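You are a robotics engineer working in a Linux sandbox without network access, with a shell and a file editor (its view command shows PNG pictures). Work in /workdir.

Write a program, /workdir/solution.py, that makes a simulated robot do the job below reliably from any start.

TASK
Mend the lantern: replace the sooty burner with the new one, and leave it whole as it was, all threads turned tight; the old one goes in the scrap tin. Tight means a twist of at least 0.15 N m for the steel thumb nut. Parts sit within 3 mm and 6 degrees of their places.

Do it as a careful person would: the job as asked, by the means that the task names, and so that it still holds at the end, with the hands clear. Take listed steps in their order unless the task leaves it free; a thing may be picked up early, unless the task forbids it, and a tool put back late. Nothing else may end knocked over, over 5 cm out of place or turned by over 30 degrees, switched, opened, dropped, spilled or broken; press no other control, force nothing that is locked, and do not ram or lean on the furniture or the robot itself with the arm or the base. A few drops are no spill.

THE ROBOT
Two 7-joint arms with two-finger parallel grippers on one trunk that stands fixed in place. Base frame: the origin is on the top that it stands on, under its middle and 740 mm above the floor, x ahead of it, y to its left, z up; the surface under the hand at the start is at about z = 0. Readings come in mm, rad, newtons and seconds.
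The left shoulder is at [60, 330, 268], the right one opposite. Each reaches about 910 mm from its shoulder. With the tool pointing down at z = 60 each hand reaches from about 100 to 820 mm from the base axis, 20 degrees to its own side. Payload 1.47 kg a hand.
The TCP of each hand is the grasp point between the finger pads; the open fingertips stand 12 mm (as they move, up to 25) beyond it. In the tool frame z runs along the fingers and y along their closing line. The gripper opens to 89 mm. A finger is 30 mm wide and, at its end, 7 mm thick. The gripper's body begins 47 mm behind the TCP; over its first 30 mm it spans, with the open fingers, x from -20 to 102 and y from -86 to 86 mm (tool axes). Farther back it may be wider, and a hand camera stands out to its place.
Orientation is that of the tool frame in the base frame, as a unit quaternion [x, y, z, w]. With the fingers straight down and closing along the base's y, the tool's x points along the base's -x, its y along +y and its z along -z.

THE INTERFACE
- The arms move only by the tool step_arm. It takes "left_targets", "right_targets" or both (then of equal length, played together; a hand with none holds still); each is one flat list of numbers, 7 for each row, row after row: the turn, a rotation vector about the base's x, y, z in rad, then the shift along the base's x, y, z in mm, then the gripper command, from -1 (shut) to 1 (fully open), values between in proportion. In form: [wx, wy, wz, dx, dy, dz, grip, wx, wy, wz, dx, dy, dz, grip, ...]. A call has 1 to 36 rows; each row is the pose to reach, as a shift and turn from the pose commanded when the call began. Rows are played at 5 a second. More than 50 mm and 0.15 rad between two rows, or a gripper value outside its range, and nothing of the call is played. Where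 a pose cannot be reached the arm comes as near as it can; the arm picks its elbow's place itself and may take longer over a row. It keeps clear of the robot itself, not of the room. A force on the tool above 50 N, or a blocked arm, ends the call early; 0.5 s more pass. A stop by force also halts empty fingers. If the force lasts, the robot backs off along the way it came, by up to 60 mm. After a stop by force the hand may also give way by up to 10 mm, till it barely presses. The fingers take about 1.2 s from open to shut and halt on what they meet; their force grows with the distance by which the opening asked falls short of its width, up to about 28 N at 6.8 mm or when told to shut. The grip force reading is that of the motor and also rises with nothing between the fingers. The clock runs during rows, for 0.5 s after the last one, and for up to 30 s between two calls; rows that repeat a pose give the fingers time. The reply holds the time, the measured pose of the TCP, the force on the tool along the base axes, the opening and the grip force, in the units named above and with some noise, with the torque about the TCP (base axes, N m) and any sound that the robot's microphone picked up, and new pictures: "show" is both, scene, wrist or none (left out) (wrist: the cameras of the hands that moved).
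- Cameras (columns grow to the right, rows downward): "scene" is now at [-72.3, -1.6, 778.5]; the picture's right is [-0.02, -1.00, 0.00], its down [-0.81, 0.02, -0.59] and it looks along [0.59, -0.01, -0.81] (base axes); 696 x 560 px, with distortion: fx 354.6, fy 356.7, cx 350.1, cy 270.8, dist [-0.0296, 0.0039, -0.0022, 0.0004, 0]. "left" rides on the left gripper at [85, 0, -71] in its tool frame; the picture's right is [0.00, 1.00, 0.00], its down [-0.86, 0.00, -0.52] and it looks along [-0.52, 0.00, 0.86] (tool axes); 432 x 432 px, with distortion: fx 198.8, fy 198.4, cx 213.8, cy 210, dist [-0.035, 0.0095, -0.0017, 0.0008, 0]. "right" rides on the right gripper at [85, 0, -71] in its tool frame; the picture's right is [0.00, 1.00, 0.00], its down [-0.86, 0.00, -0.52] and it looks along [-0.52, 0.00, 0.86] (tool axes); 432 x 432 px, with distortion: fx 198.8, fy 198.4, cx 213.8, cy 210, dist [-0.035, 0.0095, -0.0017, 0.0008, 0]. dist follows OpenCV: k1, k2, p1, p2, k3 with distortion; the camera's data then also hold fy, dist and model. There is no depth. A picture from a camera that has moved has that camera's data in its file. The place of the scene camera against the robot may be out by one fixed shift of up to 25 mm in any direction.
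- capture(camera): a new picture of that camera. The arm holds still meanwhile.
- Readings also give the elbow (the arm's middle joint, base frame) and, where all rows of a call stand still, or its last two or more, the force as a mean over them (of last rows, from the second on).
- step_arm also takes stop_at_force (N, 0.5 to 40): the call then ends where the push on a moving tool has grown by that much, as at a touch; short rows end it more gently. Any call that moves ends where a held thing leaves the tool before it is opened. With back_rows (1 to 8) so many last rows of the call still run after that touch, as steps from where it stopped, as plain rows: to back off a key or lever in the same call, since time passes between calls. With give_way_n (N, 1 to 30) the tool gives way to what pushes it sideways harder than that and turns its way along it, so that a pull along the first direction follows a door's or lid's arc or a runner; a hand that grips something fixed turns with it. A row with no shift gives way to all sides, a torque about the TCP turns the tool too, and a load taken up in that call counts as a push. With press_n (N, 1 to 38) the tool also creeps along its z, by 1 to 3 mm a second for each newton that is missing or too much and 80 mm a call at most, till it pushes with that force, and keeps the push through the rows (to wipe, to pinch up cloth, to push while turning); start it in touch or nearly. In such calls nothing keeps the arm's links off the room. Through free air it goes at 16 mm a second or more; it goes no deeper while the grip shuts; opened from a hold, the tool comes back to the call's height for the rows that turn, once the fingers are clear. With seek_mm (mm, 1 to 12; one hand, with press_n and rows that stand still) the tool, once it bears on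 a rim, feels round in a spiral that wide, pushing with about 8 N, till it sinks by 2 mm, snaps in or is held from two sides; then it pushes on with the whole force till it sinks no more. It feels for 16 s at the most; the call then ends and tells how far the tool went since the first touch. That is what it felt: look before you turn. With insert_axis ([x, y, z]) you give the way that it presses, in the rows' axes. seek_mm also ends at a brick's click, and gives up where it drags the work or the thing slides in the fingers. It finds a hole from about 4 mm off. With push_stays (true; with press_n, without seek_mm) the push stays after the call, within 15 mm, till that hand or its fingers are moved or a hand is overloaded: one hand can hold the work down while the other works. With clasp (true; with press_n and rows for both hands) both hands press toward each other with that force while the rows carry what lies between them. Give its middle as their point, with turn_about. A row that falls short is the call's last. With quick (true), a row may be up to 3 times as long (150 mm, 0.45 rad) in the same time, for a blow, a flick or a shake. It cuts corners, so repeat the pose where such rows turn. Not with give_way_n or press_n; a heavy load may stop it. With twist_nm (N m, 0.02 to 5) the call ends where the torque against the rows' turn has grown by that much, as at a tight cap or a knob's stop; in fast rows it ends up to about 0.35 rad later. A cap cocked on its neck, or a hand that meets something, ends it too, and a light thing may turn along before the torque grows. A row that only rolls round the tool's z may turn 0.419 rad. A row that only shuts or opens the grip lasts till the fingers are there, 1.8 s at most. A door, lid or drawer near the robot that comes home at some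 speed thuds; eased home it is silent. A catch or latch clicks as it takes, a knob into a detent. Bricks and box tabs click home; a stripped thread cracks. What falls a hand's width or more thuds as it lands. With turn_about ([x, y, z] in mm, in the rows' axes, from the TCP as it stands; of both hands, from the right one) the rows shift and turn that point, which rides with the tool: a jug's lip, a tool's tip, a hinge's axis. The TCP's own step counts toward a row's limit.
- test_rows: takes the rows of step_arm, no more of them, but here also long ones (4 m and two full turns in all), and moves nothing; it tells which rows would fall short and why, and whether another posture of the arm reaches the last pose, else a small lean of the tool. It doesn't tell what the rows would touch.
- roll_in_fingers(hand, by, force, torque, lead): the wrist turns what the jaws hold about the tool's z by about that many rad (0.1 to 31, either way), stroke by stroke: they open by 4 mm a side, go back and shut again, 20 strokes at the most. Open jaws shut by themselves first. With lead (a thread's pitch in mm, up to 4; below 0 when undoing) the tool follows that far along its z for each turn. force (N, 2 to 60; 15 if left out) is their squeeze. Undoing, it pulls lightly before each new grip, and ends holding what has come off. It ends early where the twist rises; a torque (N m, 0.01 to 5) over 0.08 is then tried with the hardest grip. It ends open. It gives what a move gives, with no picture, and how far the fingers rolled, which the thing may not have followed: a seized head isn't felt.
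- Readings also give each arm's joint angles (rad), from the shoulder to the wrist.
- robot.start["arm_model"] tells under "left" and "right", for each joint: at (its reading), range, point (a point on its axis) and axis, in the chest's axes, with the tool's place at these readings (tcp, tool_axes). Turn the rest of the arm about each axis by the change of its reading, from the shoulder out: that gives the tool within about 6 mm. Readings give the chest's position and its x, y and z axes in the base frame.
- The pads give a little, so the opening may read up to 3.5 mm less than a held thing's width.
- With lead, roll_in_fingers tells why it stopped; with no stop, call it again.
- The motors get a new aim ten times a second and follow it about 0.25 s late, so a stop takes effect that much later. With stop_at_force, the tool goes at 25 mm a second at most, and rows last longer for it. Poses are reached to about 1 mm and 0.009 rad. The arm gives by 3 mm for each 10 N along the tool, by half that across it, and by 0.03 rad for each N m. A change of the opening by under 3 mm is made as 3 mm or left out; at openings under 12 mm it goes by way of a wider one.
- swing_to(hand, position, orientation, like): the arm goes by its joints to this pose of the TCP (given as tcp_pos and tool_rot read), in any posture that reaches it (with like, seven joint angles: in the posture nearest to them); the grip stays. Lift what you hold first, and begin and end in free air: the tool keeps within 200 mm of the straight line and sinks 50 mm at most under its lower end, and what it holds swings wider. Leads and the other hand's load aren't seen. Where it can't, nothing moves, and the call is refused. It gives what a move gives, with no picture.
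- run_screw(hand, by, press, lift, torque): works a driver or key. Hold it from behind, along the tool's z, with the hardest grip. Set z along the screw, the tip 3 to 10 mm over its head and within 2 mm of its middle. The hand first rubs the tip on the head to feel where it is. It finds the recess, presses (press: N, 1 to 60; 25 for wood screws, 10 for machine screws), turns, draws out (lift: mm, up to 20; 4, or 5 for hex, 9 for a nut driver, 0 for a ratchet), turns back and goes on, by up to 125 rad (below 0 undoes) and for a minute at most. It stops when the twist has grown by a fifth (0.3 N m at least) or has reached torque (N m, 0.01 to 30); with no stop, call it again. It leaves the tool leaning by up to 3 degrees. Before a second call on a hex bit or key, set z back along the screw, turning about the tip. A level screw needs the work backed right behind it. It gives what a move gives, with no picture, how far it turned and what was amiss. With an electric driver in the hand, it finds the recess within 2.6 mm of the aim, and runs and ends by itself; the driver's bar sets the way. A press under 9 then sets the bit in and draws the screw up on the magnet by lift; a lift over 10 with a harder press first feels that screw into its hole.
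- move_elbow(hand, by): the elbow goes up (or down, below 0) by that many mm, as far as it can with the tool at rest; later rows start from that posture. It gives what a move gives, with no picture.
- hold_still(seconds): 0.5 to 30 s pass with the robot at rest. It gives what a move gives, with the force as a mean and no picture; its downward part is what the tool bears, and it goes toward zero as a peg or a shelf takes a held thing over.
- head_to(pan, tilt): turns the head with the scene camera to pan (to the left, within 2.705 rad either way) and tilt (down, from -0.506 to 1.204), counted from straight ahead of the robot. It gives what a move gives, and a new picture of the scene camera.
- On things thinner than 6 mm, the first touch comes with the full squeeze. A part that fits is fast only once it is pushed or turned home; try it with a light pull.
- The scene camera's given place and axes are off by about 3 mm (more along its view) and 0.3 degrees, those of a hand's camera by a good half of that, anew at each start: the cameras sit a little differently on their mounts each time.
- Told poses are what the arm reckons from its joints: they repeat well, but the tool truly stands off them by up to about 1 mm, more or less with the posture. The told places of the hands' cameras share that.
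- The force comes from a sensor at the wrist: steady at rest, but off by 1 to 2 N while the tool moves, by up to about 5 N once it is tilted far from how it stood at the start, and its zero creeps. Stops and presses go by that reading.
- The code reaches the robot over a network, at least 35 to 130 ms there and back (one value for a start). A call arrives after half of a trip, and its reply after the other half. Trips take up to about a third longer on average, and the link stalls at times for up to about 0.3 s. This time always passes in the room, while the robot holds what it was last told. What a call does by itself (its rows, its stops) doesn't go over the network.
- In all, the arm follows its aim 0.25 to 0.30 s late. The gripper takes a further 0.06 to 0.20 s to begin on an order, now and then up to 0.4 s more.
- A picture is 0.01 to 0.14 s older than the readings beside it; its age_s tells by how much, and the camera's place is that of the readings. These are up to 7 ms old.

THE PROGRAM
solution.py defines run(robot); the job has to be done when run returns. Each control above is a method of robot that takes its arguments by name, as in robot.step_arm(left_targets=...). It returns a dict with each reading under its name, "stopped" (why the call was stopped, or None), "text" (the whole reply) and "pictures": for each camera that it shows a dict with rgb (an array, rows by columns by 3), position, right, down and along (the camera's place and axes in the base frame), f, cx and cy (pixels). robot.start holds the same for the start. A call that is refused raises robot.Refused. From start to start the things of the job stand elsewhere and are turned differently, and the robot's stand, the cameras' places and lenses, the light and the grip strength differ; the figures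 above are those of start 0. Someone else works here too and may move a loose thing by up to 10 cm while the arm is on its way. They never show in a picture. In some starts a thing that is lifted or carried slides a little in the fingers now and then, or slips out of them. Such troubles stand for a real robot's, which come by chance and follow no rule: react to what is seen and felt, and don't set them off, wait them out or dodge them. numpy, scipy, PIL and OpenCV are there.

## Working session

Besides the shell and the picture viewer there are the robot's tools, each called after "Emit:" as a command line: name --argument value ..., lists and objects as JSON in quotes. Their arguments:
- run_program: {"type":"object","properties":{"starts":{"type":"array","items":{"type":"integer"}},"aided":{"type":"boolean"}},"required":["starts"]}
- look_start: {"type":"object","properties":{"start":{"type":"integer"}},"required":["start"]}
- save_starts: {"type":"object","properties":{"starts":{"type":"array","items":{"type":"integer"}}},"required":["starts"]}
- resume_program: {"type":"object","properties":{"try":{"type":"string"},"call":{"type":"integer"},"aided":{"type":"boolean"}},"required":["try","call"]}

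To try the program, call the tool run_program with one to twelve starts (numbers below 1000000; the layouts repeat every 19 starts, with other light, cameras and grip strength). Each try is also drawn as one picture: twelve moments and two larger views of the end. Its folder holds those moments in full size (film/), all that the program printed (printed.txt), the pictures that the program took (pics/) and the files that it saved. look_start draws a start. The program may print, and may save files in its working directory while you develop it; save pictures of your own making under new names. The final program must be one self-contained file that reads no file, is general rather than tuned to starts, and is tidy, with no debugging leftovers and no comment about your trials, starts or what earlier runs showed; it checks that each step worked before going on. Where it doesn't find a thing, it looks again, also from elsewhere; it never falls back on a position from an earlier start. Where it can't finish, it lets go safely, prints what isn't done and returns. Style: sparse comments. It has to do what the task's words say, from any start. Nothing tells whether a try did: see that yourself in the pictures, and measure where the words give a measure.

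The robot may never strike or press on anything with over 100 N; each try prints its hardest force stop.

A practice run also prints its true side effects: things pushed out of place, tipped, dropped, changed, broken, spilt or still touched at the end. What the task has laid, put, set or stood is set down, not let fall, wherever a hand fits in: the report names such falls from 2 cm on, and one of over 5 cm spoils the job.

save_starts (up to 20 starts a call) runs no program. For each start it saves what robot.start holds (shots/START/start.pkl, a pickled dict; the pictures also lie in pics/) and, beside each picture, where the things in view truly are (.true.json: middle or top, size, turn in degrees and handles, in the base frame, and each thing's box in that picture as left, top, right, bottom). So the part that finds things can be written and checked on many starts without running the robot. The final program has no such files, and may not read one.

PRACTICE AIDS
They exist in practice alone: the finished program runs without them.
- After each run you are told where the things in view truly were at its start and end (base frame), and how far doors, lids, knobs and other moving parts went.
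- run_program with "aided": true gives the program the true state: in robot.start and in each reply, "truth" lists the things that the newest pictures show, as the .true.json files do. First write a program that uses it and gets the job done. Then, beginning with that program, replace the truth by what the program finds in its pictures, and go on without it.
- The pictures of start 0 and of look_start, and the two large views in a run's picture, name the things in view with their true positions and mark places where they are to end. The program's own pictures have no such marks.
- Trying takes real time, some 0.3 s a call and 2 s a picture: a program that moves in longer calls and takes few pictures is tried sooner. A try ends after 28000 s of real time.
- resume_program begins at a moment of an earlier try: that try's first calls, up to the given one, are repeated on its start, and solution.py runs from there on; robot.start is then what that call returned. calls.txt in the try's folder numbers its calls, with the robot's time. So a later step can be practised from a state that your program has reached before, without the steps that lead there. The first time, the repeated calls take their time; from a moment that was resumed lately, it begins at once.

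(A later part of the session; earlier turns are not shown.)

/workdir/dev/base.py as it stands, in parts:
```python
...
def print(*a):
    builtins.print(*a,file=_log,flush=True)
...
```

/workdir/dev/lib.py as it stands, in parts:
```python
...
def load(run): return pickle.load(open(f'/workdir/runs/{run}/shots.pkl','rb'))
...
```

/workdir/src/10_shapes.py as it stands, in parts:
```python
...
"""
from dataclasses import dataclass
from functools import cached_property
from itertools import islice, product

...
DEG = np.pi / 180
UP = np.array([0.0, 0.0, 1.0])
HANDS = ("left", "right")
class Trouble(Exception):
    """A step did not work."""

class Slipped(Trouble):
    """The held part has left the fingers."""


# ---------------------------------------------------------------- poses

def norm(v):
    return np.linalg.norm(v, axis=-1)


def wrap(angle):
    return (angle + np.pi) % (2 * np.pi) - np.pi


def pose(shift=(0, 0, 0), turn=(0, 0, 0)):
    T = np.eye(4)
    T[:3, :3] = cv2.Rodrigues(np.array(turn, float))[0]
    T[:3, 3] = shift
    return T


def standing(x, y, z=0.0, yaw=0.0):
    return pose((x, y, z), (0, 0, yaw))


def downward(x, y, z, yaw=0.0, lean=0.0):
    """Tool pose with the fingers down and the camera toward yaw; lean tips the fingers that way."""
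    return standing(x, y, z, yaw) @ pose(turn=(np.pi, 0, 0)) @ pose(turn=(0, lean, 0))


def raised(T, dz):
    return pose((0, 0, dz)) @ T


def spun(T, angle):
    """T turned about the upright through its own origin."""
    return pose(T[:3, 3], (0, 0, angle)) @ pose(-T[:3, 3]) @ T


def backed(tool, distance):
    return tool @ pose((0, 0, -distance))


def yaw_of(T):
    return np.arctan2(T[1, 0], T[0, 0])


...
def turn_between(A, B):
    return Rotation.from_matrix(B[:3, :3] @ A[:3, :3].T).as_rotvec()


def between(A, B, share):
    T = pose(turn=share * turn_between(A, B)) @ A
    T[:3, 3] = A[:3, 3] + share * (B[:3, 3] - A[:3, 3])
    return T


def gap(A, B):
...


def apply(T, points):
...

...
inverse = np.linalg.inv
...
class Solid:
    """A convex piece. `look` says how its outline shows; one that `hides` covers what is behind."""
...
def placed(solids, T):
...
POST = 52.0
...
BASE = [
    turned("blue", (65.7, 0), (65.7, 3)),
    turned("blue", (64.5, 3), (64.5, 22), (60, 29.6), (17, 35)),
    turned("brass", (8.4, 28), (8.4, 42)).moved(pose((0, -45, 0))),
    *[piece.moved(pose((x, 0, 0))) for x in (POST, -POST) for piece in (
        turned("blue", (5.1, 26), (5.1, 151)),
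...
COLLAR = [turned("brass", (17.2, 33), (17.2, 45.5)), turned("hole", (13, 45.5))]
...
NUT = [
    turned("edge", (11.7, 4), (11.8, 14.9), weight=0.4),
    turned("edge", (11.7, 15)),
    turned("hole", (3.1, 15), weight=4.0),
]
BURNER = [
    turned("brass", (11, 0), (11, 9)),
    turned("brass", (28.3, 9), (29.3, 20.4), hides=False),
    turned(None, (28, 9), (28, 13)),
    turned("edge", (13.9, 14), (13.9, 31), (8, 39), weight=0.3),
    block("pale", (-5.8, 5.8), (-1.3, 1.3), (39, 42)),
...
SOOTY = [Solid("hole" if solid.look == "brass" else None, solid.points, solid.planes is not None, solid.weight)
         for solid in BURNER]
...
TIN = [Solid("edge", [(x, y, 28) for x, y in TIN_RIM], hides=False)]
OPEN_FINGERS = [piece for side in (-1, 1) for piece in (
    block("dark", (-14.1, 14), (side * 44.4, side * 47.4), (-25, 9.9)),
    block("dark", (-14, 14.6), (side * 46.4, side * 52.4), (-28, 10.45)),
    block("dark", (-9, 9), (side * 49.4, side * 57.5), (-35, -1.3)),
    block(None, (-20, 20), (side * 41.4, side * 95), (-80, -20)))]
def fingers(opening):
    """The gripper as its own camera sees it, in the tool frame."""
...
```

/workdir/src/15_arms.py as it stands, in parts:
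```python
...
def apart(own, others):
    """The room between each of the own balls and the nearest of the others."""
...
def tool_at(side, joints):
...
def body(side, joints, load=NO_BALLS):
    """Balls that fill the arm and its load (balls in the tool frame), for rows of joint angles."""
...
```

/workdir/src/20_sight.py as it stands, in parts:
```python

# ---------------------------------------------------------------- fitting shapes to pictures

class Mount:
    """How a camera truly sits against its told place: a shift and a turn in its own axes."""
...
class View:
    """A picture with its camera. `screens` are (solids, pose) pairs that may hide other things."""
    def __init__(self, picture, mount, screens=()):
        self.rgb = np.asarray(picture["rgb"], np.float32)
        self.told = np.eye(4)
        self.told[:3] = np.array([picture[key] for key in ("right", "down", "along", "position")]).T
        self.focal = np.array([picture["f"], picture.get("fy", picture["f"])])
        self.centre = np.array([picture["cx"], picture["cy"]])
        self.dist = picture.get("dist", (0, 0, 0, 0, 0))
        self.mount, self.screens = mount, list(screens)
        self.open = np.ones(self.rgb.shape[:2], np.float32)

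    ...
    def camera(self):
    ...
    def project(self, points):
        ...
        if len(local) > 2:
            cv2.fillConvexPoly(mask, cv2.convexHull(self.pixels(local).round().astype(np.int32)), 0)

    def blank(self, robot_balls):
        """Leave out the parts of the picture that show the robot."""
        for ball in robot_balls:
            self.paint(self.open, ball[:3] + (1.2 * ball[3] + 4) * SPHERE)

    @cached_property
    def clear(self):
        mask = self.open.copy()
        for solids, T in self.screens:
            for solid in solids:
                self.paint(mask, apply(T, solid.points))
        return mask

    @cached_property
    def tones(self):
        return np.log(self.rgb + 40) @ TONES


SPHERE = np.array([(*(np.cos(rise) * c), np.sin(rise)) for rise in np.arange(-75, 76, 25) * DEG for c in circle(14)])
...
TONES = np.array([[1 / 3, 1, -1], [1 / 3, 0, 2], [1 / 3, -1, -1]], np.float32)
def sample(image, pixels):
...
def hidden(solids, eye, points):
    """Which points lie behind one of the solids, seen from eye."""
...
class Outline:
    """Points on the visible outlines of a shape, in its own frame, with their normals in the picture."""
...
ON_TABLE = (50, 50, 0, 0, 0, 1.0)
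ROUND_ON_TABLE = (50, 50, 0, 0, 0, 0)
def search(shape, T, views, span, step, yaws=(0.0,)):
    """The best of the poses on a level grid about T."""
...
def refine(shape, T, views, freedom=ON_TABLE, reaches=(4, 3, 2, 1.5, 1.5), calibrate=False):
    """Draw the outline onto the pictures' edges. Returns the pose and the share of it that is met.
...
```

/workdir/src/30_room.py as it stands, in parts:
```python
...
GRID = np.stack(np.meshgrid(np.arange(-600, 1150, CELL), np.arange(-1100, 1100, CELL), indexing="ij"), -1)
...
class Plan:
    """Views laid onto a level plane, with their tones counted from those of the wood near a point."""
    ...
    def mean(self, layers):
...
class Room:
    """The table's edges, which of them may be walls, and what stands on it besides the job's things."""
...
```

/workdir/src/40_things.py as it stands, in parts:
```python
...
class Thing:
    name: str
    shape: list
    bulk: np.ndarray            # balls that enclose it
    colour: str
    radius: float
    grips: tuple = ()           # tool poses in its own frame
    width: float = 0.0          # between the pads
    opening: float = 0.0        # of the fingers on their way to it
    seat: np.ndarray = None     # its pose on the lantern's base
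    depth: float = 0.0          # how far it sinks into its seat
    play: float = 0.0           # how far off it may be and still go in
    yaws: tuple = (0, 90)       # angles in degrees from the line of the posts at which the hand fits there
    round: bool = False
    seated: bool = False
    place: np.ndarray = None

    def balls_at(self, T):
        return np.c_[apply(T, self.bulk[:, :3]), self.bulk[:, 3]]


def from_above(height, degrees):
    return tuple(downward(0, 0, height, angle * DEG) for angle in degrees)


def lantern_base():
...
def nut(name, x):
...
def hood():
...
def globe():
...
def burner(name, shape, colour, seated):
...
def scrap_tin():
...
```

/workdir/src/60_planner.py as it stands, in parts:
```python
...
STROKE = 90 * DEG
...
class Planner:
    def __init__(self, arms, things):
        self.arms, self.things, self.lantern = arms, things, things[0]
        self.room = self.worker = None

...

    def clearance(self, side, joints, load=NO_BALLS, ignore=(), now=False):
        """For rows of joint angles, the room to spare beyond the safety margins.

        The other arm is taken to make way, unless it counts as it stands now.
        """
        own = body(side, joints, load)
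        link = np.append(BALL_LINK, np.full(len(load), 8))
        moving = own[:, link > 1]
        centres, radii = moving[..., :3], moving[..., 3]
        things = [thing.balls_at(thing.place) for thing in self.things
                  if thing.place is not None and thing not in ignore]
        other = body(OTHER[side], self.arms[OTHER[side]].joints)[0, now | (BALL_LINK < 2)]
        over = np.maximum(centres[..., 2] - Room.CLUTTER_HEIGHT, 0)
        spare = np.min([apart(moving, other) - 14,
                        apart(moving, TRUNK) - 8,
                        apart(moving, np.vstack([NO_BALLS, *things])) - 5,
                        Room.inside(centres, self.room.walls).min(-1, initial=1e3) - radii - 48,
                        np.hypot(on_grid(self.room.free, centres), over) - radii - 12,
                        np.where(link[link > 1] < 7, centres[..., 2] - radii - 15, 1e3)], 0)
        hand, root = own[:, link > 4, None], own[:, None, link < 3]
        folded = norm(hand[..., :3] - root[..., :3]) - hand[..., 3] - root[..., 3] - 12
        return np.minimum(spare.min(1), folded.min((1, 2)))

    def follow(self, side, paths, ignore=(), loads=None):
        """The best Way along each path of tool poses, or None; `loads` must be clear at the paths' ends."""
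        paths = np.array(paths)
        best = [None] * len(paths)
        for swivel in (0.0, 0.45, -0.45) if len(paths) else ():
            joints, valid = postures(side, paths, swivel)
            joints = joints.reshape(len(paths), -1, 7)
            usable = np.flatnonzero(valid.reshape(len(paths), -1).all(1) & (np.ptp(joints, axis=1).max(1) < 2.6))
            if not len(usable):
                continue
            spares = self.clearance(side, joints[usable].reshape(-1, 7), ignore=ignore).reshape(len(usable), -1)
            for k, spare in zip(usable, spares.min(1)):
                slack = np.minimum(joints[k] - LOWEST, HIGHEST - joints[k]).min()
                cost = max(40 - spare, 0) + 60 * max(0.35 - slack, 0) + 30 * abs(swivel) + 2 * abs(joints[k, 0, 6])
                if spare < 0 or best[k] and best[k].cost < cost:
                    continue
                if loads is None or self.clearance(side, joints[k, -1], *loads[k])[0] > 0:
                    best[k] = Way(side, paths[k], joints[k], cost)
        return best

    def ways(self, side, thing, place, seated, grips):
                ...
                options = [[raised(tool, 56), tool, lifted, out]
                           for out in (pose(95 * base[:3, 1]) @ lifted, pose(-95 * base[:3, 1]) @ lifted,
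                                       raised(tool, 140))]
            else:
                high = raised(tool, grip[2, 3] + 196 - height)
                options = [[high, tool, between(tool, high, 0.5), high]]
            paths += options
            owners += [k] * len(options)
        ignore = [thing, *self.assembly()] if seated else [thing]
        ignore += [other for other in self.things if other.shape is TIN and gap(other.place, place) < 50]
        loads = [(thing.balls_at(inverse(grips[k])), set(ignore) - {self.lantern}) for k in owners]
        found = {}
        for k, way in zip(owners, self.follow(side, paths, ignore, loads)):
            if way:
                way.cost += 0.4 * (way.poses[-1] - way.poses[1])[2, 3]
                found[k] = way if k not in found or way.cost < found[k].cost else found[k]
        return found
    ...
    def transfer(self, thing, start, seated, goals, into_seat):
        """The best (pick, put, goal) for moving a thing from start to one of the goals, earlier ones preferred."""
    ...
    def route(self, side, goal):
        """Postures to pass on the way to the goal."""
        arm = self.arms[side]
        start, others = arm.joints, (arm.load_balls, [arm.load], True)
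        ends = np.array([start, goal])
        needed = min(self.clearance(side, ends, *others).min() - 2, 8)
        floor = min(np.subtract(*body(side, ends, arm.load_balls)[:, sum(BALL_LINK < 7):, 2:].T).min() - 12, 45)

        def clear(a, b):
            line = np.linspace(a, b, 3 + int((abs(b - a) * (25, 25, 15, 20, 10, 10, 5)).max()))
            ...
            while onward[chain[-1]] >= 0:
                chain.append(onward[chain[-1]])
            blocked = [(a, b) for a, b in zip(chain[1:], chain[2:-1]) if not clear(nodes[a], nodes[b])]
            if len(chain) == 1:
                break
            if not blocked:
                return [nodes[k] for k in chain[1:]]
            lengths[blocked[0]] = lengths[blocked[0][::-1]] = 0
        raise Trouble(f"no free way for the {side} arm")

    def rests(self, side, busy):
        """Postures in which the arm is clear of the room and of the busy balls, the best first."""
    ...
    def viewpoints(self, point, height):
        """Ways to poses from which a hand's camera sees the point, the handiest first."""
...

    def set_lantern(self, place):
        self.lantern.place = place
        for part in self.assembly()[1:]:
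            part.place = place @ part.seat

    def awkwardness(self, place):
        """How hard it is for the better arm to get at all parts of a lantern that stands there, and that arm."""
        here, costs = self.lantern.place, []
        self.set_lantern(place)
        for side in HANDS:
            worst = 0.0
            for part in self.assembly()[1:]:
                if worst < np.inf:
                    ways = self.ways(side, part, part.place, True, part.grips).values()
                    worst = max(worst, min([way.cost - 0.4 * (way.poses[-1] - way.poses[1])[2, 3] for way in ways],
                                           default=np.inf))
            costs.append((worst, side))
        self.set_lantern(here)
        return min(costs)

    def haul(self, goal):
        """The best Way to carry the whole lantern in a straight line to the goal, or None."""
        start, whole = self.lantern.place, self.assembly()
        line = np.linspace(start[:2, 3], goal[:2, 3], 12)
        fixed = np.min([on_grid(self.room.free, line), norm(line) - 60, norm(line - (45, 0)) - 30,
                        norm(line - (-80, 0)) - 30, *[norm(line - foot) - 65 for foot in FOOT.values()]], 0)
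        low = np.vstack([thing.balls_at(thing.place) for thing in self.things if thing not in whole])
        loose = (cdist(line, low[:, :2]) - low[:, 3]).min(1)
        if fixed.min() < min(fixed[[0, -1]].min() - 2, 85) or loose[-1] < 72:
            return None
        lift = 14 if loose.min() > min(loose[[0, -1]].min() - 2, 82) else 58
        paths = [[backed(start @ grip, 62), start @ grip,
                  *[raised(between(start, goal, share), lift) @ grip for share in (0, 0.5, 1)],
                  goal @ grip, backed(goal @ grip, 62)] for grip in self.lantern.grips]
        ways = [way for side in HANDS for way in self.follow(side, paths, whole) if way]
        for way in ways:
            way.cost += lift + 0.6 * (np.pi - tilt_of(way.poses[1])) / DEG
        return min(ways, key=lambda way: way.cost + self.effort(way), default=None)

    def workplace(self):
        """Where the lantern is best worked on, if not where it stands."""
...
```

```bash
cd /workdir && python - <<'E'
p='src/20_sight.py'; s=open(p).read()
s=s.replace('''    @cached_property
    def clear(self):''','''    def behind(self, screens):
        view = copy(self)
        view.screens = self.screens + screens
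        return view

    @property
    def clear(self):''')
s=s.replace('''
    @cached_property
    def tones(self):
        return np.log(self.rgb + 40) @ TONES
''','')
s=s.replace('''        self.told = np.eye(4)
''','''        self.tones = np.log(self.rgb + 40) @ TONES
        self.told = np.eye(4)
''')
open(p,'w').write(s)
p='src/10_shapes.py'; s=open(p).read()
s=s.replace("from dataclasses import dataclass\nfrom functools import cached_property\n","from copy import copy\nfrom dataclasses import dataclass\n")
s=s.replace('''class Slipped(Trouble):
    """The held part has left the fingers."""


''','')
open(p,'w').write(s)
p='src/30_room.py'; s=open(p).read()
s=s.replace('''               "soot":''','''               "glass": (warm < -0.11) & (warm > -0.5) & (light > -0.5),
               "soot":''')
open(p,'w').write(s)
p='src/40_things.py'; s=open(p).read()
s=s.replace('''    seated: bool = False
    place''','''    seated: bool = False
    lost: bool = False          # it has to be looked for near its place
    place''')
s=s.replace('''        return np.c_[apply(T, self.bulk[:, :3]), self.bulk[:, 3]]
''','''        return np.c_[apply(T, self.bulk[:, :3]), self.bulk[:, 3]]

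    def wrapped(self, margin):
        """A screen that covers the thing with a margin."""
        points = self.bulk[:, None, :3] + (self.bulk[:, None, 3:] + margin) * SPHERE[::3]
        return [Solid(None, points.reshape(-1, 3), hides=False)], self.place
''')
s+='''

class Table:
    """Where each thing is thought to be."""

    def __init__(self):
        self.lantern, self.hood, self.globe, self.tin = lantern_base(), hood(), globe(), scrap_tin()
        self.nuts = [nut("first thumb nut", POST), nut("second thumb nut", -POST)]
        self.old, self.new = burner("sooty burner", SOOTY, "soot", True), burner("new burner", BURNER, "brass", False)
        self.parts = [*self.nuts, self.hood, self.globe, self.old, self.new]
        self.room = None

    @property
    def things(self):
        return [thing for thing in (self.lantern, self.tin, *self.parts) if thing.place is not None]

    @property
    def seated(self):
        return [part for part in self.parts if part.seated]

    @property
    def assembly(self):
        return [self.lantern, *self.seated]

    def set_lantern(self, place):
        before, self.lantern.place = self.lantern.place, place
        for part in self.seated:
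            part.place = place @ (part.seat if before is None else inverse(before) @ part.place)
'''
open(p,'w').write(s)

p='src/60_planner.py'; s=open(p).read()
a=s.index("    def __init__(self, arms, things)"); b=s.index("    def clearance")
s=s[:a]+'''    def __init__(self, arms, table):
        self.arms, self.table, self.worker = arms, table, None

'''+s[b:]
a=s.index("    def set_lantern"); b=s.index("    def awkwardness")
s=s[:a]+s[b:]
s=s.replace("self.assembly()[1:]","self.table.seated").replace("self.assembly()","self.table.assembly")
for w in ("things","room","lantern","set_lantern"): s=s.replace("self."+w,"self.table."+w)
s=s.replace('''        raise Trouble(f"no free way for the {side} arm")
''','''        return None
''').replace('"""Postures to pass on the way to the goal."""','"""Postures to pass on the way to the goal, or None."""')
s=s.replace('''                cost = max(40 - spare, 0) + 60 * max(0.35 - slack, 0) + 30 * abs(swivel) + 2 * abs(joints[k, 0, 6])
''','''                crowding = max(260 - norm(paths[k, -1, :2, 3] - FOOT[OTHER[side]]), 0)
                cost = (max(40 - spare, 0) + 60 * max(0.35 - slack, 0) + 0.3 * crowding
                        + 30 * abs(swivel) + 2 * abs(joints[k, 0, 6]))
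''')
s=s.replace('''        ignore += [other for other in self.table.things if other.shape is TIN and gap(other.place, place) < 50]
''','''        ignore += [self.table.tin] * int(gap(self.table.tin.place, place) < 50)
''')
open(p,'w').write(s)
E
cat > src/50_hands.py <<'E'


# ---------------------------------------------------------------- driving an arm

CAMERA = pose((85.1, 0, -70.3), (-0.426, -0.426, 1.529))
WIDE, SHUT = 89.0, 0.0


class Arm:
    """`aim` is the pose last commanded; `load` is the thing held, and `grip` the tool's pose in its frame."""

    def __init__(self, robot, side):
        self.robot, self.side, self.reply = robot, side, robot.start
        self.mount, self.calibrated = Mount(1.5, 0.003), False
        self.bias, self.level = np.zeros(3), 0.0
        self.load = self.grip = None
        self.opening = WIDE
        view = View(robot.start["pictures"][side], self.mount)
        self.bias = (view.told @ inverse(CAMERA) - self.tool)[:3, 3]
        self.aim = self.tool

    def reading(self, name):
        return np.array(self.reply[f"{self.side}_{name}"], float)

    @property
    def joints(self):
        return self.reading("joint angles")

    @property
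    def width(self):
        return float(self.reading("gripper_width"))

    @property
    def tool(self):
        return pose(self.reading("tcp_pos") + self.bias - self.level * UP,
                    Rotation.from_quat(self.reading("tool_rot")).as_rotvec())

    @property
    def load_balls(self):
        return self.load.balls_at(inverse(self.grip)) if self.load else NO_BALLS

    @property
    def balls(self):
        return body(self.side, self.joints, self.load_balls)[0]

    def call(self, control, aim, **arguments):
        try:
            self.reply = control(**arguments)
        except self.robot.Refused as refusal:
            raise Trouble(str(refusal)) from refusal
        stopped = self.reply["stopped"] or ""
        self.aim = self.tool if stopped else aim
        if self.load:
            self.load.place = self.tool @ inverse(self.grip)
            if self.width < 0.4 * self.load.width or "left the tool" in stopped:
                thing, self.load = self.load, None
                thing.lost = True
                raise Trouble(f"the {thing.name} slipped out of the fingers")
        return stopped

    def play(self, steps, **stop):
        """Go through (pose, opening) rows. Returns False where the asked stop ended them."""
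        for first in range(0, len(steps), 36):
            rows = [float(value) for T, opening in steps[first:first + 36]
                    for value in (*turn_between(self.aim, T), *(T - self.aim)[:3, 3], 2 * opening / WIDE - 1)]
            goal, self.opening = steps[first:first + 36][-1]
            stopped = self.call(self.robot.step_arm, goal, **{f"{self.side}_targets": rows}, **stop)
            if stopped and not stop:
                raise Trouble(stopped)
            if stopped:
                return False
            if gap(self.tool, goal) > 8:
                raise Trouble(f"the {self.side} arm fell short")
        return True

    def line(self, goal, step=20.0, turn=0.12):
        count = int(np.ceil(max(gap(self.aim, goal) / step, norm(turn_between(self.aim, goal)) / turn, 1)))
        return [between(self.aim, goal, (k + 1) / count) for k in range(count)]

    def glide(self, goal, step=20.0, turn=0.12, rest=0, **stop):
        return self.play([(T, self.opening) for T in self.line(goal, step, turn) + [goal] * rest], **stop)

    def ease(self, goal, step=5.0):
        """Move slowly where nothing ought to be touched."""
        if not self.glide(goal, step, stop_at_force=4):
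            raise Trouble(f"the {self.side} hand met something")

    def set_opening(self, opening):
        if opening != self.opening:
            self.play([(self.aim, opening)])

    def swing(self, joints):
        goal = tool_at(self.side, joints)
        stopped = self.call(self.robot.swing_to, goal, hand=self.side, like=joints.tolist(),
                            position=(goal[:3, 3] + self.level * UP).tolist(),
                            orientation=Rotation.from_matrix(goal[:3, :3]).as_quat().tolist())
        if stopped:
            raise Trouble(stopped)

    def feel(self):
        """The upward force and the twist about the upright on the tool at rest."""
        self.call(self.robot.hold_still, self.aim, seconds=0.6)
        return np.array([self.reading("contact_force")[2], self.reading("torque")[2]])
E
cat > src/55_eyes.py <<'E'


# ---------------------------------------------------------------- looking

class Eyes:
    PANS = (2.2, 1.1, 0.0, -1.1, -2.2)
    GOOD_FIT = {"glass": 0.35}

    def __init__(self, robot, arms, table):
        self.robot, self.arms, self.table = robot, arms, table
        self.head, self.head_shift = Mount(5, 0.005), np.zeros(3)

    def head_views(self, pans=PANS):
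        views = [View(self.robot.head_to(pan=pan, tilt=0.95)["pictures"]["scene"], self.head) for pan in pans]
        for view in views:
            view.told[:3, 3] += self.head_shift
            view.blank(np.vstack([TRUNK[:-3], *[arm.balls for arm in self.arms.values()]]))
        return views

    def hand_view(self, arm, reply=None):
        view = View((reply or self.robot.capture(camera=arm.side))["pictures"][arm.side], arm.mount)
        view.told = raised(view.told, -arm.level)
        view.screens = [(fingers(arm.width), view.told @ inverse(CAMERA))]
        view.blank(np.vstack([TRUNK, arm.balls[:sum(BALL_LINK < 6)], self.arms[OTHER[arm.side]].balls]))
        return view

    def start_view(self, arm):
        """The first picture of a hand's camera, whose mount is fitted to the fingers in it."""
        bare = View(self.robot.start["pictures"][arm.side], arm.mount)
        if refine(OPEN_FINGERS, bare.told @ inverse(CAMERA), [bare], [0] * 6, (7, 5, 3, 2, 1.5, 1.5), True)[1] < 0.6:
            arm.mount = Mount(1.5, 0.003)
        return self.hand_view(arm, self.robot.start)

    def calibrate_hand(self, arm, views):
        """From views of the lantern from several sides: the camera's turn and the table's level for that arm."""
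        lantern = self.table.lantern
        place, _ = refine(self.shape_of(lantern), lantern.place, self.among(lantern, views),
                          (50, 50, 1.5, 0, 0, 1), calibrate=True)
        arm.level += place[2, 3]
        arm.aim, arm.calibrated = raised(arm.aim, -place[2, 3]), True
        self.table.set_lantern(raised(place, -place[2, 3]))

    def calibrate_head(self, views):
        """Shift the head's views so that they show the lantern where a hand's camera found it."""
        lantern, rows, misses = self.table.lantern, [0.4 * np.eye(3)], [np.zeros(3)]
        shape = self.shape_of(lantern)
        for view in views:
            outline = Outline(shape, lantern.place, view)
            if outline.weights.sum() > 0.7 * outline.whole + 5:
                ray = (lantern.place - view.camera)[:3, 3]
                rows.append(np.c_[np.eye(2), -ray[:2] / ray[2]])
                misses.append((lantern.place - search(shape, lantern.place, [view], 44, 2)[0])[:2, 3])
        shift = np.linalg.lstsq(np.vstack(rows), np.concatenate(misses), rcond=None)[0]
        self.head_shift += shift
        for view in views:
            view.told[:3, 3] += shift

    def shape_of(self, thing):
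        if thing is not self.table.lantern:
            return thing.shape
        parts = [part for part in self.table.seated if part is not self.table.globe]
        bare = not (self.table.old.seated or self.table.new.seated)
        return BASE + COLLAR * bare + [solid for part in parts
                                       for solid in placed(part.shape, inverse(thing.place) @ part.place)]

    def others(self, thing):
        own = self.table.assembly if thing is self.table.lantern else [thing]
        return [other for other in self.table.things if other not in own and not other.lost]

    def among(self, thing, views):
        screens = [(other.shape, other.place) for other in self.others(thing)]
        return [view.behind(screens) for view in views]

    def is_good(self, thing, quality):
        return quality > self.GOOD_FIT.get(thing.colour, 0.5)

    def settle(self, thing, place):
        thing.lost = False
        if thing is self.table.lantern:
            self.table.set_lantern(place)
        thing.place = place

    def confirm(self, thing, views):
        """Fit the thing close to where it is thought to be; if it isn't there, it counts as lost."""
        shape, views = self.shape_of(thing), self.among(thing, views)
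        if thing.seated:
            place, quality = refine(shape, thing.place, views, (1, 1, 0, 0, 0, 0 if thing.round else 0.02))
        else:
            place = search(shape, thing.place, views, 6, 1.5, (0,) if thing.round else (0, -0.07, 0.07))[0]
            place, quality = refine(shape, place, views, ROUND_ON_TABLE if thing.round else ON_TABLE)
        if self.is_good(thing, quality):
            self.settle(thing, place)
        elif not thing.seated:
            thing.lost = True
            self.find(thing, views, thing.place[:2, 3])
            raise Trouble(f"the {thing.name} is not where it was")

    def patches(self, thing, views, near, span):
        """Likely points for the thing, by its colour, outside what other things cover."""
        screens = [other.wrapped(5) for other in self.others(thing)]
        plan = Plan([view.behind(screens) for view in views], np.clip(thing.bulk[:, 2].mean(), 8, 20), near)
        where = norm(GRID - near) < span
        if self.table.room:
            where &= (self.table.room.margin > 0) & (self.table.room.free > 0)
        return [point for point, _ in plan.patches(thing.colour, thing.radius, where)]

    def find(self, thing, views, near):
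        """Look for the thing standing anywhere around a point."""
        shape, fits = self.shape_of(thing), []
        points, views = self.patches(thing, views, near, 260), self.among(thing, views)
        for point in points:
            place = search(shape, standing(*point, 0, yaw_of(thing.place)), views, 30, 2)[0]
            if not thing.round:
                place = search(shape, place, views, 9, 3, np.arange(0, 360, 6) * DEG)[0]
                place = search(shape, place, views, 3, 1.5, np.arange(-6, 7, 2) * DEG)[0]
            fits.append(refine(shape, place, views, ROUND_ON_TABLE if thing.round else ON_TABLE))
        place, quality = max(fits, key=lambda fit: fit[1], default=(None, 0))
        if self.is_good(thing, quality):
            self.settle(thing, self.facing(place, views) if thing is self.table.lantern else place)
        return not thing.lost

    def facing(self, place, views):
        """Of the lantern's two poses half a turn apart, the one with the brass filler cap where it is seen."""
        shape, tally = self.shape_of(self.table.lantern), 0.0
        tops = np.array([(x, side * y, 42.5) for side in (-1, 1) for x in (-3, 3) for y in (42, 48)])
        for view in views:
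            pixels = view.project(apply(place, tops))
            shown = sample(view.clear, pixels) * ~hidden(shape, apply(inverse(place), view.camera[:3, 3]), tops)
            tally -= (shown * sample(view.tones, pixels)[:, 1]) @ np.sign(tops[:, 1])
        return place if tally > 0 else spun(place, np.pi)

    def check_grip(self, arm, view):
        """See how the load sits in the fingers, in which it may have slid."""
        thing, pinch = arm.load, arm.tool @ pose((0, 0, 19))
        held = inverse(pinch) @ thing.place
        shape, spin = placed(thing.shape, held), 0 if thing.round else 0.08
        found, quality = refine(shape, pinch, [view], (1.5, 0.5, 0, 0, 0, spin), (5, 4, 3, 2, 1.5))
        if gap(found, pinch) > 1.3 or not self.is_good(thing, quality):
            found, quality = refine(shape, pinch, [view], (0.5, 0.5, 4, 0, 0.05, spin), (8, 6, 4, 3, 2, 1.5))
        if self.is_good(thing, quality):
            thing.place = found @ held
            arm.grip = inverse(thing.place) @ arm.tool
E
cat > src/70_handling.py <<'E'


# ---------------------------------------------------------------- handling

THREAD = 5.8                # from where a nut rides on the top of its thread down to its seat
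LEAD = 0.25                 # a nut's travel in one stroke
NUT_OPENING = 28.5
TIGHT, TIGHT_ENOUGH = 0.22, 0.17
MISSES = np.array(list(product(np.arange(-4, 4.1, 0.25), repeat=2)))


class Handler:
    def __init__(self, robot, table):
        self.arms = {side: Arm(robot, side) for side in HANDS}
        self.table = table
        self.eyes, self.planner = Eyes(robot, self.arms, table), Planner(self.arms, table)
        self.close_in = None        # while a hand is among the things: its arm, its opening and the poses of its way

    # -- getting about

    def travel(self, arm, goal):
        route = self.planner.route(arm.side, goal)
        for via in route or ():
            count = int(np.ceil((abs(via - arm.joints) / (0.9, 1, 1, 1.2, 2, 2, 9)).max()))
            for joints in np.linspace(arm.joints, via, count + 1)[1:]:
                arm.swing(joints)
        return route is not None

    def park(self, arm, busy):
        return any(abs(joints - arm.joints).max() < 0.1 or self.travel(arm, joints)
                   for joints in self.planner.rests(arm.side, busy)[:3])

    def clear_the_view(self):
        points = [(500, 0, 0), *[thing.place[:3, 3] for thing in self.table.things]]
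        sight_lines = balls(*[(point, (-70, 0, 780), 40) for point in points]) - (0, 0, 0, 130)
        for arm in self.arms.values():
            self.park(arm, sight_lines)

    def go(self, way, end=0, later=()):
        """Bring the hand to one end of its way, with the other arm clear of it."""
        arm, other = self.arms[way.side], self.arms[OTHER[way.side]]
        busy = body(way.side, np.vstack([way.joints, *later])).reshape(-1, 4)
        if not self.park(other, busy):
            self.park(arm, other.balls)
            self.park(other, busy)
        if apart(other.balls, busy).min() < 5 or not self.travel(arm, way.joints[end]):
            raise Trouble(f"there is no free way for the {way.side} arm")
        arm.glide(way.poses[end])
        return arm

    def back_off(self):
        """Leave the things by the way that the hand came, with its load if it has one."""
        if self.close_in:
            (arm, opening, poses), self.close_in = self.close_in, None
            if not arm.load:
                arm.set_opening(opening)
            first, *others = poses[2:] if arm.load else poses[:1]
            clear = backed(arm.aim, max((first - arm.aim)[2, 3], 0))
            if gap(clear, arm.aim) > 25:
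                arm.glide(backed(arm.aim, 20), 4 if arm.load else 7)
            for goal in (clear, *[T for T in others if T[2, 3] > clear[2, 3] - 2]):
                arm.glide(goal, 15, rest=1)

    # -- looking

    def look(self, arm, thing):
        view = self.eyes.hand_view(arm)
        if arm.load:
            self.eyes.check_grip(arm, view)
        if thing and thing.seated:
            self.eyes.confirm(self.table.lantern, [view])
        if thing:
            self.eyes.confirm(thing, [view])
        return view

    def views_of(self, point, height, sides=HANDS):
        """Yield (arm, view) of a point from one side after another."""
        yaws = []
        for way in self.planner.viewpoints(point, height):
            yaw = yaw_of(way.poses[0])
            if way.side in sides and all(abs(wrap(yaw - used)) > 1.4 for used in yaws):
                yaws.append(yaw)
                arm = self.go(way)
                if not arm.load:
                    arm.set_opening(WIDE)
                yield arm, self.eyes.hand_view(arm)

    def likely_points(self, thing):
        yield thing.place[:2, 3]
        self.clear_the_view()
        yield from self.eyes.patches(thing, self.eyes.head_views(), (150, 0), 1000)

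    def locate(self, thing):
        for point in self.likely_points(thing):
            views = []
            for _, view in islice(self.views_of(point, 290), 3):
                views.append(view)
                if self.eyes.find(thing, views, point):
                    return
        raise Trouble(f"the {thing.name} is not to be found")

    def calibrate(self, arm):
        if not arm.calibrated:
            views = [view for _, view in islice(self.views_of(self.table.lantern.place[:2, 3], 262, [arm.side]), 3)]
            if views:
                self.eyes.confirm(self.table.lantern, views)
                self.eyes.calibrate_hand(arm, views)

    # -- taking and putting

    def reach(self, thing, way, later=()):
        """Bring the open fingers round the thing, as it is seen on arriving. Returns the arm and its way's poses."""
        expected = thing.place
        arm = self.go(way, 0, later)
        arm.set_opening(thing.opening)
        self.look(arm, thing)
        poses = thing.place @ inverse(expected) @ way.poses
        self.close_in = arm, thing.opening, poses
        arm.glide(poses[0])
        arm.ease(backed(poses[0], -gap(poses[0], poses[1])))
        return arm, poses

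    @staticmethod
    def pinch(arm, thing):
        arm.set_opening(SHUT)
        if not -min(4, thing.width / 2) < arm.width - thing.width < 4:
            thing.lost = not thing.seated
            raise Trouble(f"the fingers did not close on the {thing.name}")

    def take(self, thing, way, later):
        arm, poses = self.reach(thing, way, later)
        if thing.seated and thing.shape is NUT:
            self.unscrew(arm, thing)
        self.pinch(arm, thing)
        arm.load, arm.grip, thing.seated = thing, inverse(thing.place) @ arm.tool, False
        arm.ease(raised(arm.aim, max(thing.depth + 4, 8)), 2)
        self.back_off()

    def put(self, way, goal, holder):
        """Set the load down on the table, or into the holder: the lantern or the tin."""
        expected = holder.place if holder else np.eye(4)
        arm = self.go(way, -1)
        thing = arm.load
        self.look(arm, holder)
        shift = holder.place @ inverse(expected) if holder else np.eye(4)
        goal, poses = shift @ goal, shift @ way.poses
        self.close_in = arm, thing.opening, poses
        for above in poses[:1:-1]:
            if above[2, 3] - poses[1][2, 3] > 30:
                arm.glide(above @ inverse(poses[1]) @ goal @ arm.grip, 15)
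        if holder is self.table.lantern:
            self.insert(arm, raised(goal, THREAD * (thing.shape is NUT)))
        else:
            self.lower(arm, goal)
        thing.place = standing(*thing.place[:2, 3], goal[2, 3], yaw_of(thing.place))
        arm.load, thing.seated = None, holder is self.table.lantern
        if thing.seated and thing.shape is NUT:
            thing.place = raised(goal, THREAD)
            self.screw_on(arm, thing)
        self.back_off()
        self.look(arm, thing)

    @staticmethod
    def lower(arm, goal):
        arm.ease(raised(goal @ arm.grip, 8))
        if arm.glide(raised(goal @ arm.grip, -6), 1.5, stop_at_force=2):
            raise Trouble(f"the {arm.load.name} found nothing to stand on")

    def insert(self, arm, goal):
        """Lower the load into its seat. Where it meets the rim, lift it and try the next likeliest point."""
        thing = arm.load
        chance = (1 + (norm(MISSES) / 1.2) ** 2) ** -2
        fits = 1 / (1 + (cdist(MISSES, MISSES) / thing.play) ** 4)
        for _ in range(14):
            seat = pose((*MISSES[np.argmax(fits @ chance)], 0)) @ goal @ arm.grip
            arm.ease(raised(seat, thing.depth + 3.5))
            touched = not arm.glide(raised(seat, -5), thing.play, stop_at_force=2)
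            *miss, height = (thing.place - goal)[:3, 3]
            if not touched:
                break
            if height < 2.6:
                return
            chance *= 1 - 0.95 / (1 + (norm(MISSES - miss) / thing.play) ** 6)
            arm.glide(raised(arm.aim, max(thing.depth - height, 0) + 3.5), 2, rest=1)
            self.look(arm, None)
        raise Trouble(f"the {thing.name} does not go into its seat")

    def haul(self, goal, way):
        """Carry the whole lantern by its cap, just clear of the table."""
        lantern = self.table.lantern
        arm, poses = self.reach(lantern, way)
        self.pinch(arm, lantern)
        grip = inverse(lantern.place) @ arm.tool
        try:
            arm.glide(poses[2], 3)
            arm.glide(poses[-3], 12, 0.06, rest=1)
        finally:
            self.table.set_lantern(standing(*(arm.tool @ inverse(grip))[:2, 3], 0, yaw_of(arm.tool @ inverse(grip))))
            lantern.lost = True
            if arm.width > lantern.width - 5:
                arm.glide(raised(lantern.place @ grip, 12), 5)
                arm.glide(raised(lantern.place @ grip, -3), 1.5, stop_at_force=6)
        self.back_off()
        self.eyes.find(lantern, [self.eyes.hand_view(arm)], goal[:2, 3])

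    # -- the thumb nuts

    def stroke_ends(self, arm):
        """The tool's poses at the ends of the quarter turn that the hood leaves room for, the clockwise one last."""
        middle = spun(arm.aim, -wrap(2 * (yaw_of(arm.aim) - yaw_of(self.table.lantern.place))) / 2)
        return [downward(*middle[:2, 3], 0, yaw_of(middle) + half) for half in (STROKE / 2, -STROKE / 2)]

    def regrip(self, arm, nut, tool):
        rows = [(T, NUT_OPENING) for T in (arm.aim, *arm.line(tool, turn=0.4))]
        arm.play([*rows, (tool, SHUT)])
        self.pinch(arm, nut)

    def unscrew(self, arm, nut):
        """Turn the nut until a light pull lifts it off its stud."""
        end, start = self.stroke_ends(arm)
        for stroke in range(40):
            height = nut.place[2, 3] + 30
            self.regrip(arm, nut, raised(start, height))
            if not arm.glide(raised(end, height + 0.75), turn=0.4 if stroke else 0.06, twist_nm=0.1) and not stroke:
                self.wrench(arm, nut, raised(start, height), 1)
            rise = min(nut.place[2, 3] - nut.seat[2, 3] + LEAD, THREAD)
            nut.place = raised(nut.place, nut.seat[2, 3] + rise - nut.place[2, 3])
            if rise == THREAD and arm.glide(raised(arm.aim, 7), 1, stop_at_force=2):
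                nut.place = raised(arm.tool, -0.5) @ inverse(nut.grips[0])
                return
        raise Trouble(f"the {nut.name} does not come off")

    def screw_on(self, arm, nut):
        start, end = self.stroke_ends(arm)
        for stroke in range(40):
            height = nut.place[2, 3] + 30
            rise = nut.place[2, 3] - nut.seat[2, 3]
            self.regrip(arm, nut, raised(start, height))
            free = arm.glide(raised(end, height - 0.75), turn=0.4 if rise > 0.6 else 0.06, twist_nm=0.08)
            nut.place = raised(nut.place, -min(LEAD, rise))
            if not free and self.wrench(arm, nut, raised(start, height), -1) > TIGHT_ENOUGH:
                nut.place = raised(nut.place, nut.seat[2, 3] - nut.place[2, 3])
                return
        raise Trouble(f"the {nut.name} does not come tight")

    def wrench(self, arm, nut, start, sense):
        """Turn the nut hard by its flats, pressing the lantern down so that it stays. Returns the highest twist."""
        widths = {}
        for angle in (30 * DEG, 15 * DEG, 0):
            self.regrip(arm, nut, spun(start, sense * angle))
            widths[angle] = arm.width
        arm.set_opening(NUT_OPENING)
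        unloaded, highest = arm.feel(), 0.0
        self.regrip(arm, nut, raised(spun(start, sense * min(widths, key=widths.get)), 0.5))
        for step in range(20):
            press, twist = arm.feel() - unloaded
            highest = max(highest, abs(twist))
            if sense < 0 and highest > TIGHT or step > 6 and abs(twist) < 0.04:
                break
            sink = min(np.clip(0.35 * (5 - press), -1, 1.5), arm.aim[2, 3] - start[2, 3] + 3.2)
            arm.glide(raised(spun(arm.aim, sense * 3 * DEG), -sink))
        return highest
E
cat > src/80_job.py <<'E'


# ---------------------------------------------------------------- the job

class Job:
    ATTEMPTS = 6

    def __init__(self, robot):
        self.table = Table()
        self.handler = Handler(robot, self.table)
        self.arms, self.eyes, self.planner = self.handler.arms, self.handler.eyes, self.handler.planner
        self.start_balls = np.vstack([arm.balls for arm in self.arms.values()])
        self.start_views = [self.eyes.start_view(arm) for arm in self.arms.values()]
        self.head_views, self.home = [], None

    def steps(self):
        table = self.table
        return [("find the lantern, the new burner and the scrap tin", self.survey),
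                ("bring the lantern within easy reach", self.bring_near),
                *[(f"take off the {part.name}", partial(self.take_off, part))
                  for part in (*table.nuts, table.hood, table.globe)],
                ("put the sooty burner in the scrap tin", self.scrap),
                *[(f"fit the {part.name}", partial(self.fit, part))
                  for part in (table.new, table.globe, table.hood, *table.nuts)],
                ("stand the lantern where it stood", self.put_back),
                ("move the hands clear", self.handler.clear_the_view)]

    def map_table(self):
        """Place the things that are still unknown by their colours, and map the room around them."""
        table, views = self.table, self.head_views + self.start_views
        table.room = None
        for thing in (table.lantern, table.new, table.tin):
            if thing.place is None or thing.lost:
                for point in self.eyes.patches(thing, views, (150, 0), 800)[:1]:
                    self.eyes.settle(thing, standing(*point))
                    thing.lost = True
        screens = [thing.wrapped(25) for thing in table.things]
        table.room = Room([view.behind(screens) for view in views], self.start_balls)

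    def survey(self):
        table = self.table
        if not self.head_views:
            self.head_views += self.eyes.head_views()
            self.map_table()
        self.handler.clear_the_view()
        self.head_views += self.eyes.head_views((-1.0, 0.0, 1.0))
        self.map_table()
        for thing in (table.lantern, table.new, table.tin):
            if thing.place is None:
                self.eyes.settle(thing, standing(300, 0))
                thing.lost = True
            if thing.lost:
                self.handler.locate(thing)
        self.eyes.calibrate_head(self.head_views)
        self.map_table()

    def bring_near(self):
        goal = self.planner.workplace()
        if goal is not None:
            self.home = self.table.lantern.place if self.home is None else self.home
            self.handler.haul(goal, self.planner.haul(goal))
        cost, self.planner.worker = self.planner.awkwardness(self.table.lantern.place)
        if cost == np.inf or self.table.lantern.lost:
            raise Trouble("neither hand can work on the lantern where it stands")

    def put_back(self):
        place = self.table.lantern.place
        if self.home is not None and (gap(place, self.home) > 15 or norm(turn_between(place, self.home)) > 0.15):
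            way = self.planner.haul(self.home)
            if not way:
                raise Trouble("there is no free way for the lantern")
            self.handler.haul(self.home, way)
            if self.table.lantern.lost or gap(self.table.lantern.place, self.home) > 15:
                raise Trouble("the lantern did not arrive")

    def spots(self, part, sides=HANDS):
        return [standing(*point, 0, yaw_of(part.place) + turn)
                for point in self.planner.spots(part, self.table.lantern.place[:3, 3], sides)[:30]
                for turn in (0, np.pi / 2)]

    def move(self, part, goals, holder=None):
        """Bring the part to one of the goals, by way of the table where one grip won't do."""
        into_seat = holder is self.table.lantern
        plan = self.planner.transfer(part, part.place, part.seated, goals(), into_seat)
        for spot in () if plan else self.spots(part):
            first = self.planner.transfer(part, part.place, part.seated, [spot], False)
            if first and self.planner.transfer(part, spot, False, goals(), into_seat):
                self.move(part, lambda: [spot])
                return self.move(part, goals, holder)
        if not plan:
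            raise Trouble(f"neither hand can move the {part.name}")
        pick, put, goal = plan
        if (part.seated or into_seat) and not self.arms[pick.side].calibrated:
            self.handler.calibrate(self.arms[pick.side])
            return self.move(part, goals, holder)
        self.handler.take(part, pick, put.joints)
        return self.handler.put(put, goal, holder)

    def take_off(self, part):
        if part.seated:
            self.move(part, lambda: self.spots(part, [self.planner.worker]))

    def scrap(self):
        old, tin = self.table.old, self.table.tin
        if old.seated or gap(old.place, tin.place) > 25:
            self.move(old, lambda: [tin.place @ standing(0, 0, 4, turn) @ standing(0, 5)
                                    for turn in np.arange(0, 360, 45) * DEG], tin)

    def fit(self, part):
        lantern = self.table.lantern
        turns = np.arange(0, 360, 45) * DEG if part.shape is NUT else (0,)
        if not part.seated:
            self.move(part, lambda: [spun(lantern.place @ part.seat, turn) for turn in turns], lantern)

    def recover(self):
        """Get the hand clear, find what is lost and set down what is held."""
        self.handler.back_off()
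        for thing in self.table.things:
            if thing.lost:
                self.handler.locate(thing)
        for arm in self.arms.values():
            for spot in self.spots(arm.load, [arm.side]) if arm.load else ():
                ways = self.planner.ways(arm.side, arm.load, spot, False, [arm.grip])
                if ways:
                    self.handler.put(ways[0], spot, None)
                    break

    def attempt(self, name, step):
        for count in range(self.ATTEMPTS):
            try:
                if count:
                    self.recover()
                step()
                return True
            except Trouble as trouble:
                print(f"While trying to {name}: {trouble}")
        return False

    def work(self):
        steps = self.steps()
        while steps and self.attempt(*steps[0]):
            del steps[0]
        if steps:
            self.attempt("let go safely", self.recover)
            print("Not done:", "; ".join(name for name, _ in steps))
        else:
            print("The lantern is mended.")


def run(robot):
    Job(robot).work()
E
sed -i 's/^from dataclasses import dataclass/from dataclasses import dataclass\nfrom functools import partial/' src/10_shapes.py
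sed -i 's/            if views:\n                self.eyes.confirm/XX/' src/70_handling.py
cat runs/022_start36/calls.txt | head -20; ls runs/022_start36 runs/022_start36/pics | head -30; python - <<'E'
import pickle
S=pickle.load(open('/workdir/runs/018_start17/shots.pkl','rb')); print(S[5]['truth'][:4]); print(S[5]['read'].keys(), [k for k in S[5]])
E
```

```text
1 0.1 s capture
2 0.1 s capture
3 3.2 s step_arm
4 6.2 s step_arm
5 9.0 s step_arm
6 12.0 s step_arm
7 13.5 s step_arm
8 13.5 s capture
9 17.8 s step_arm
10 17.8 s capture
11 20.6 s step_arm
12 20.8 s capture
13 23.6 s step_arm
14 23.6 s capture
15 26.5 s step_arm
16 26.5 s capture
17 29.4 s step_arm
18 29.4 s capture
19 32.2 s step_arm
20 32.3 s capture
runs/022_start36:
calls.txt
film
film.png
log.txt
pics
printed.txt
shots.pkl
solution.py

runs/022_start36/pics:
000_left.json
000_left.png
000_right.json
000_right.png
000_scene.json
000_scene.png
001_left.json
001_left.png
002_right.json
002_right.png
010_right.json
010_right.png
013_right.json
013_right.png
015_right.json
015_right.png
018_right.json
018_right.png
020_right.json
[{'name': 'lantern base', 'centre': [506.0, -82.0, 84.0], 'size': [132.0, 132.0, 167.0], 'yaw': -180.0, 'tilt': 0, 'foot_top_z': [0.0, 167.0]}, {'name': 'new burner', 'centre': [489.0, 98.0, 21.0], 'size': [58.0, 70.0, 42.0], 'yaw': -136.0, 'tilt': 0, 'foot_top_z': [0.0, 42.0]}, {'name': 'lantern globe', 'centre': [507.0, -82.0, 100.0], 'size': [76.0, 76.0, 100.0], 'yaw': -180.0, 'tilt': 0, 'foot_top_z': [50.0, 150.0]}, {'name': 'lantern hood', 'centre': [507.0, -81.0, 178.0], 'size': [124.0, 61.0, 68.0], 'yaw': -180.0, 'tilt': 0, 'foot_top_z': [144.0, 212.0]}]
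dict_keys(['stopped', 'taken']) ['position', 'right', 'down', 'along', 'f', 'cx', 'cy', 'fy', 'dist', 'model', 'age_s', 'rgb', 'tag', 'truth', 'read']
```

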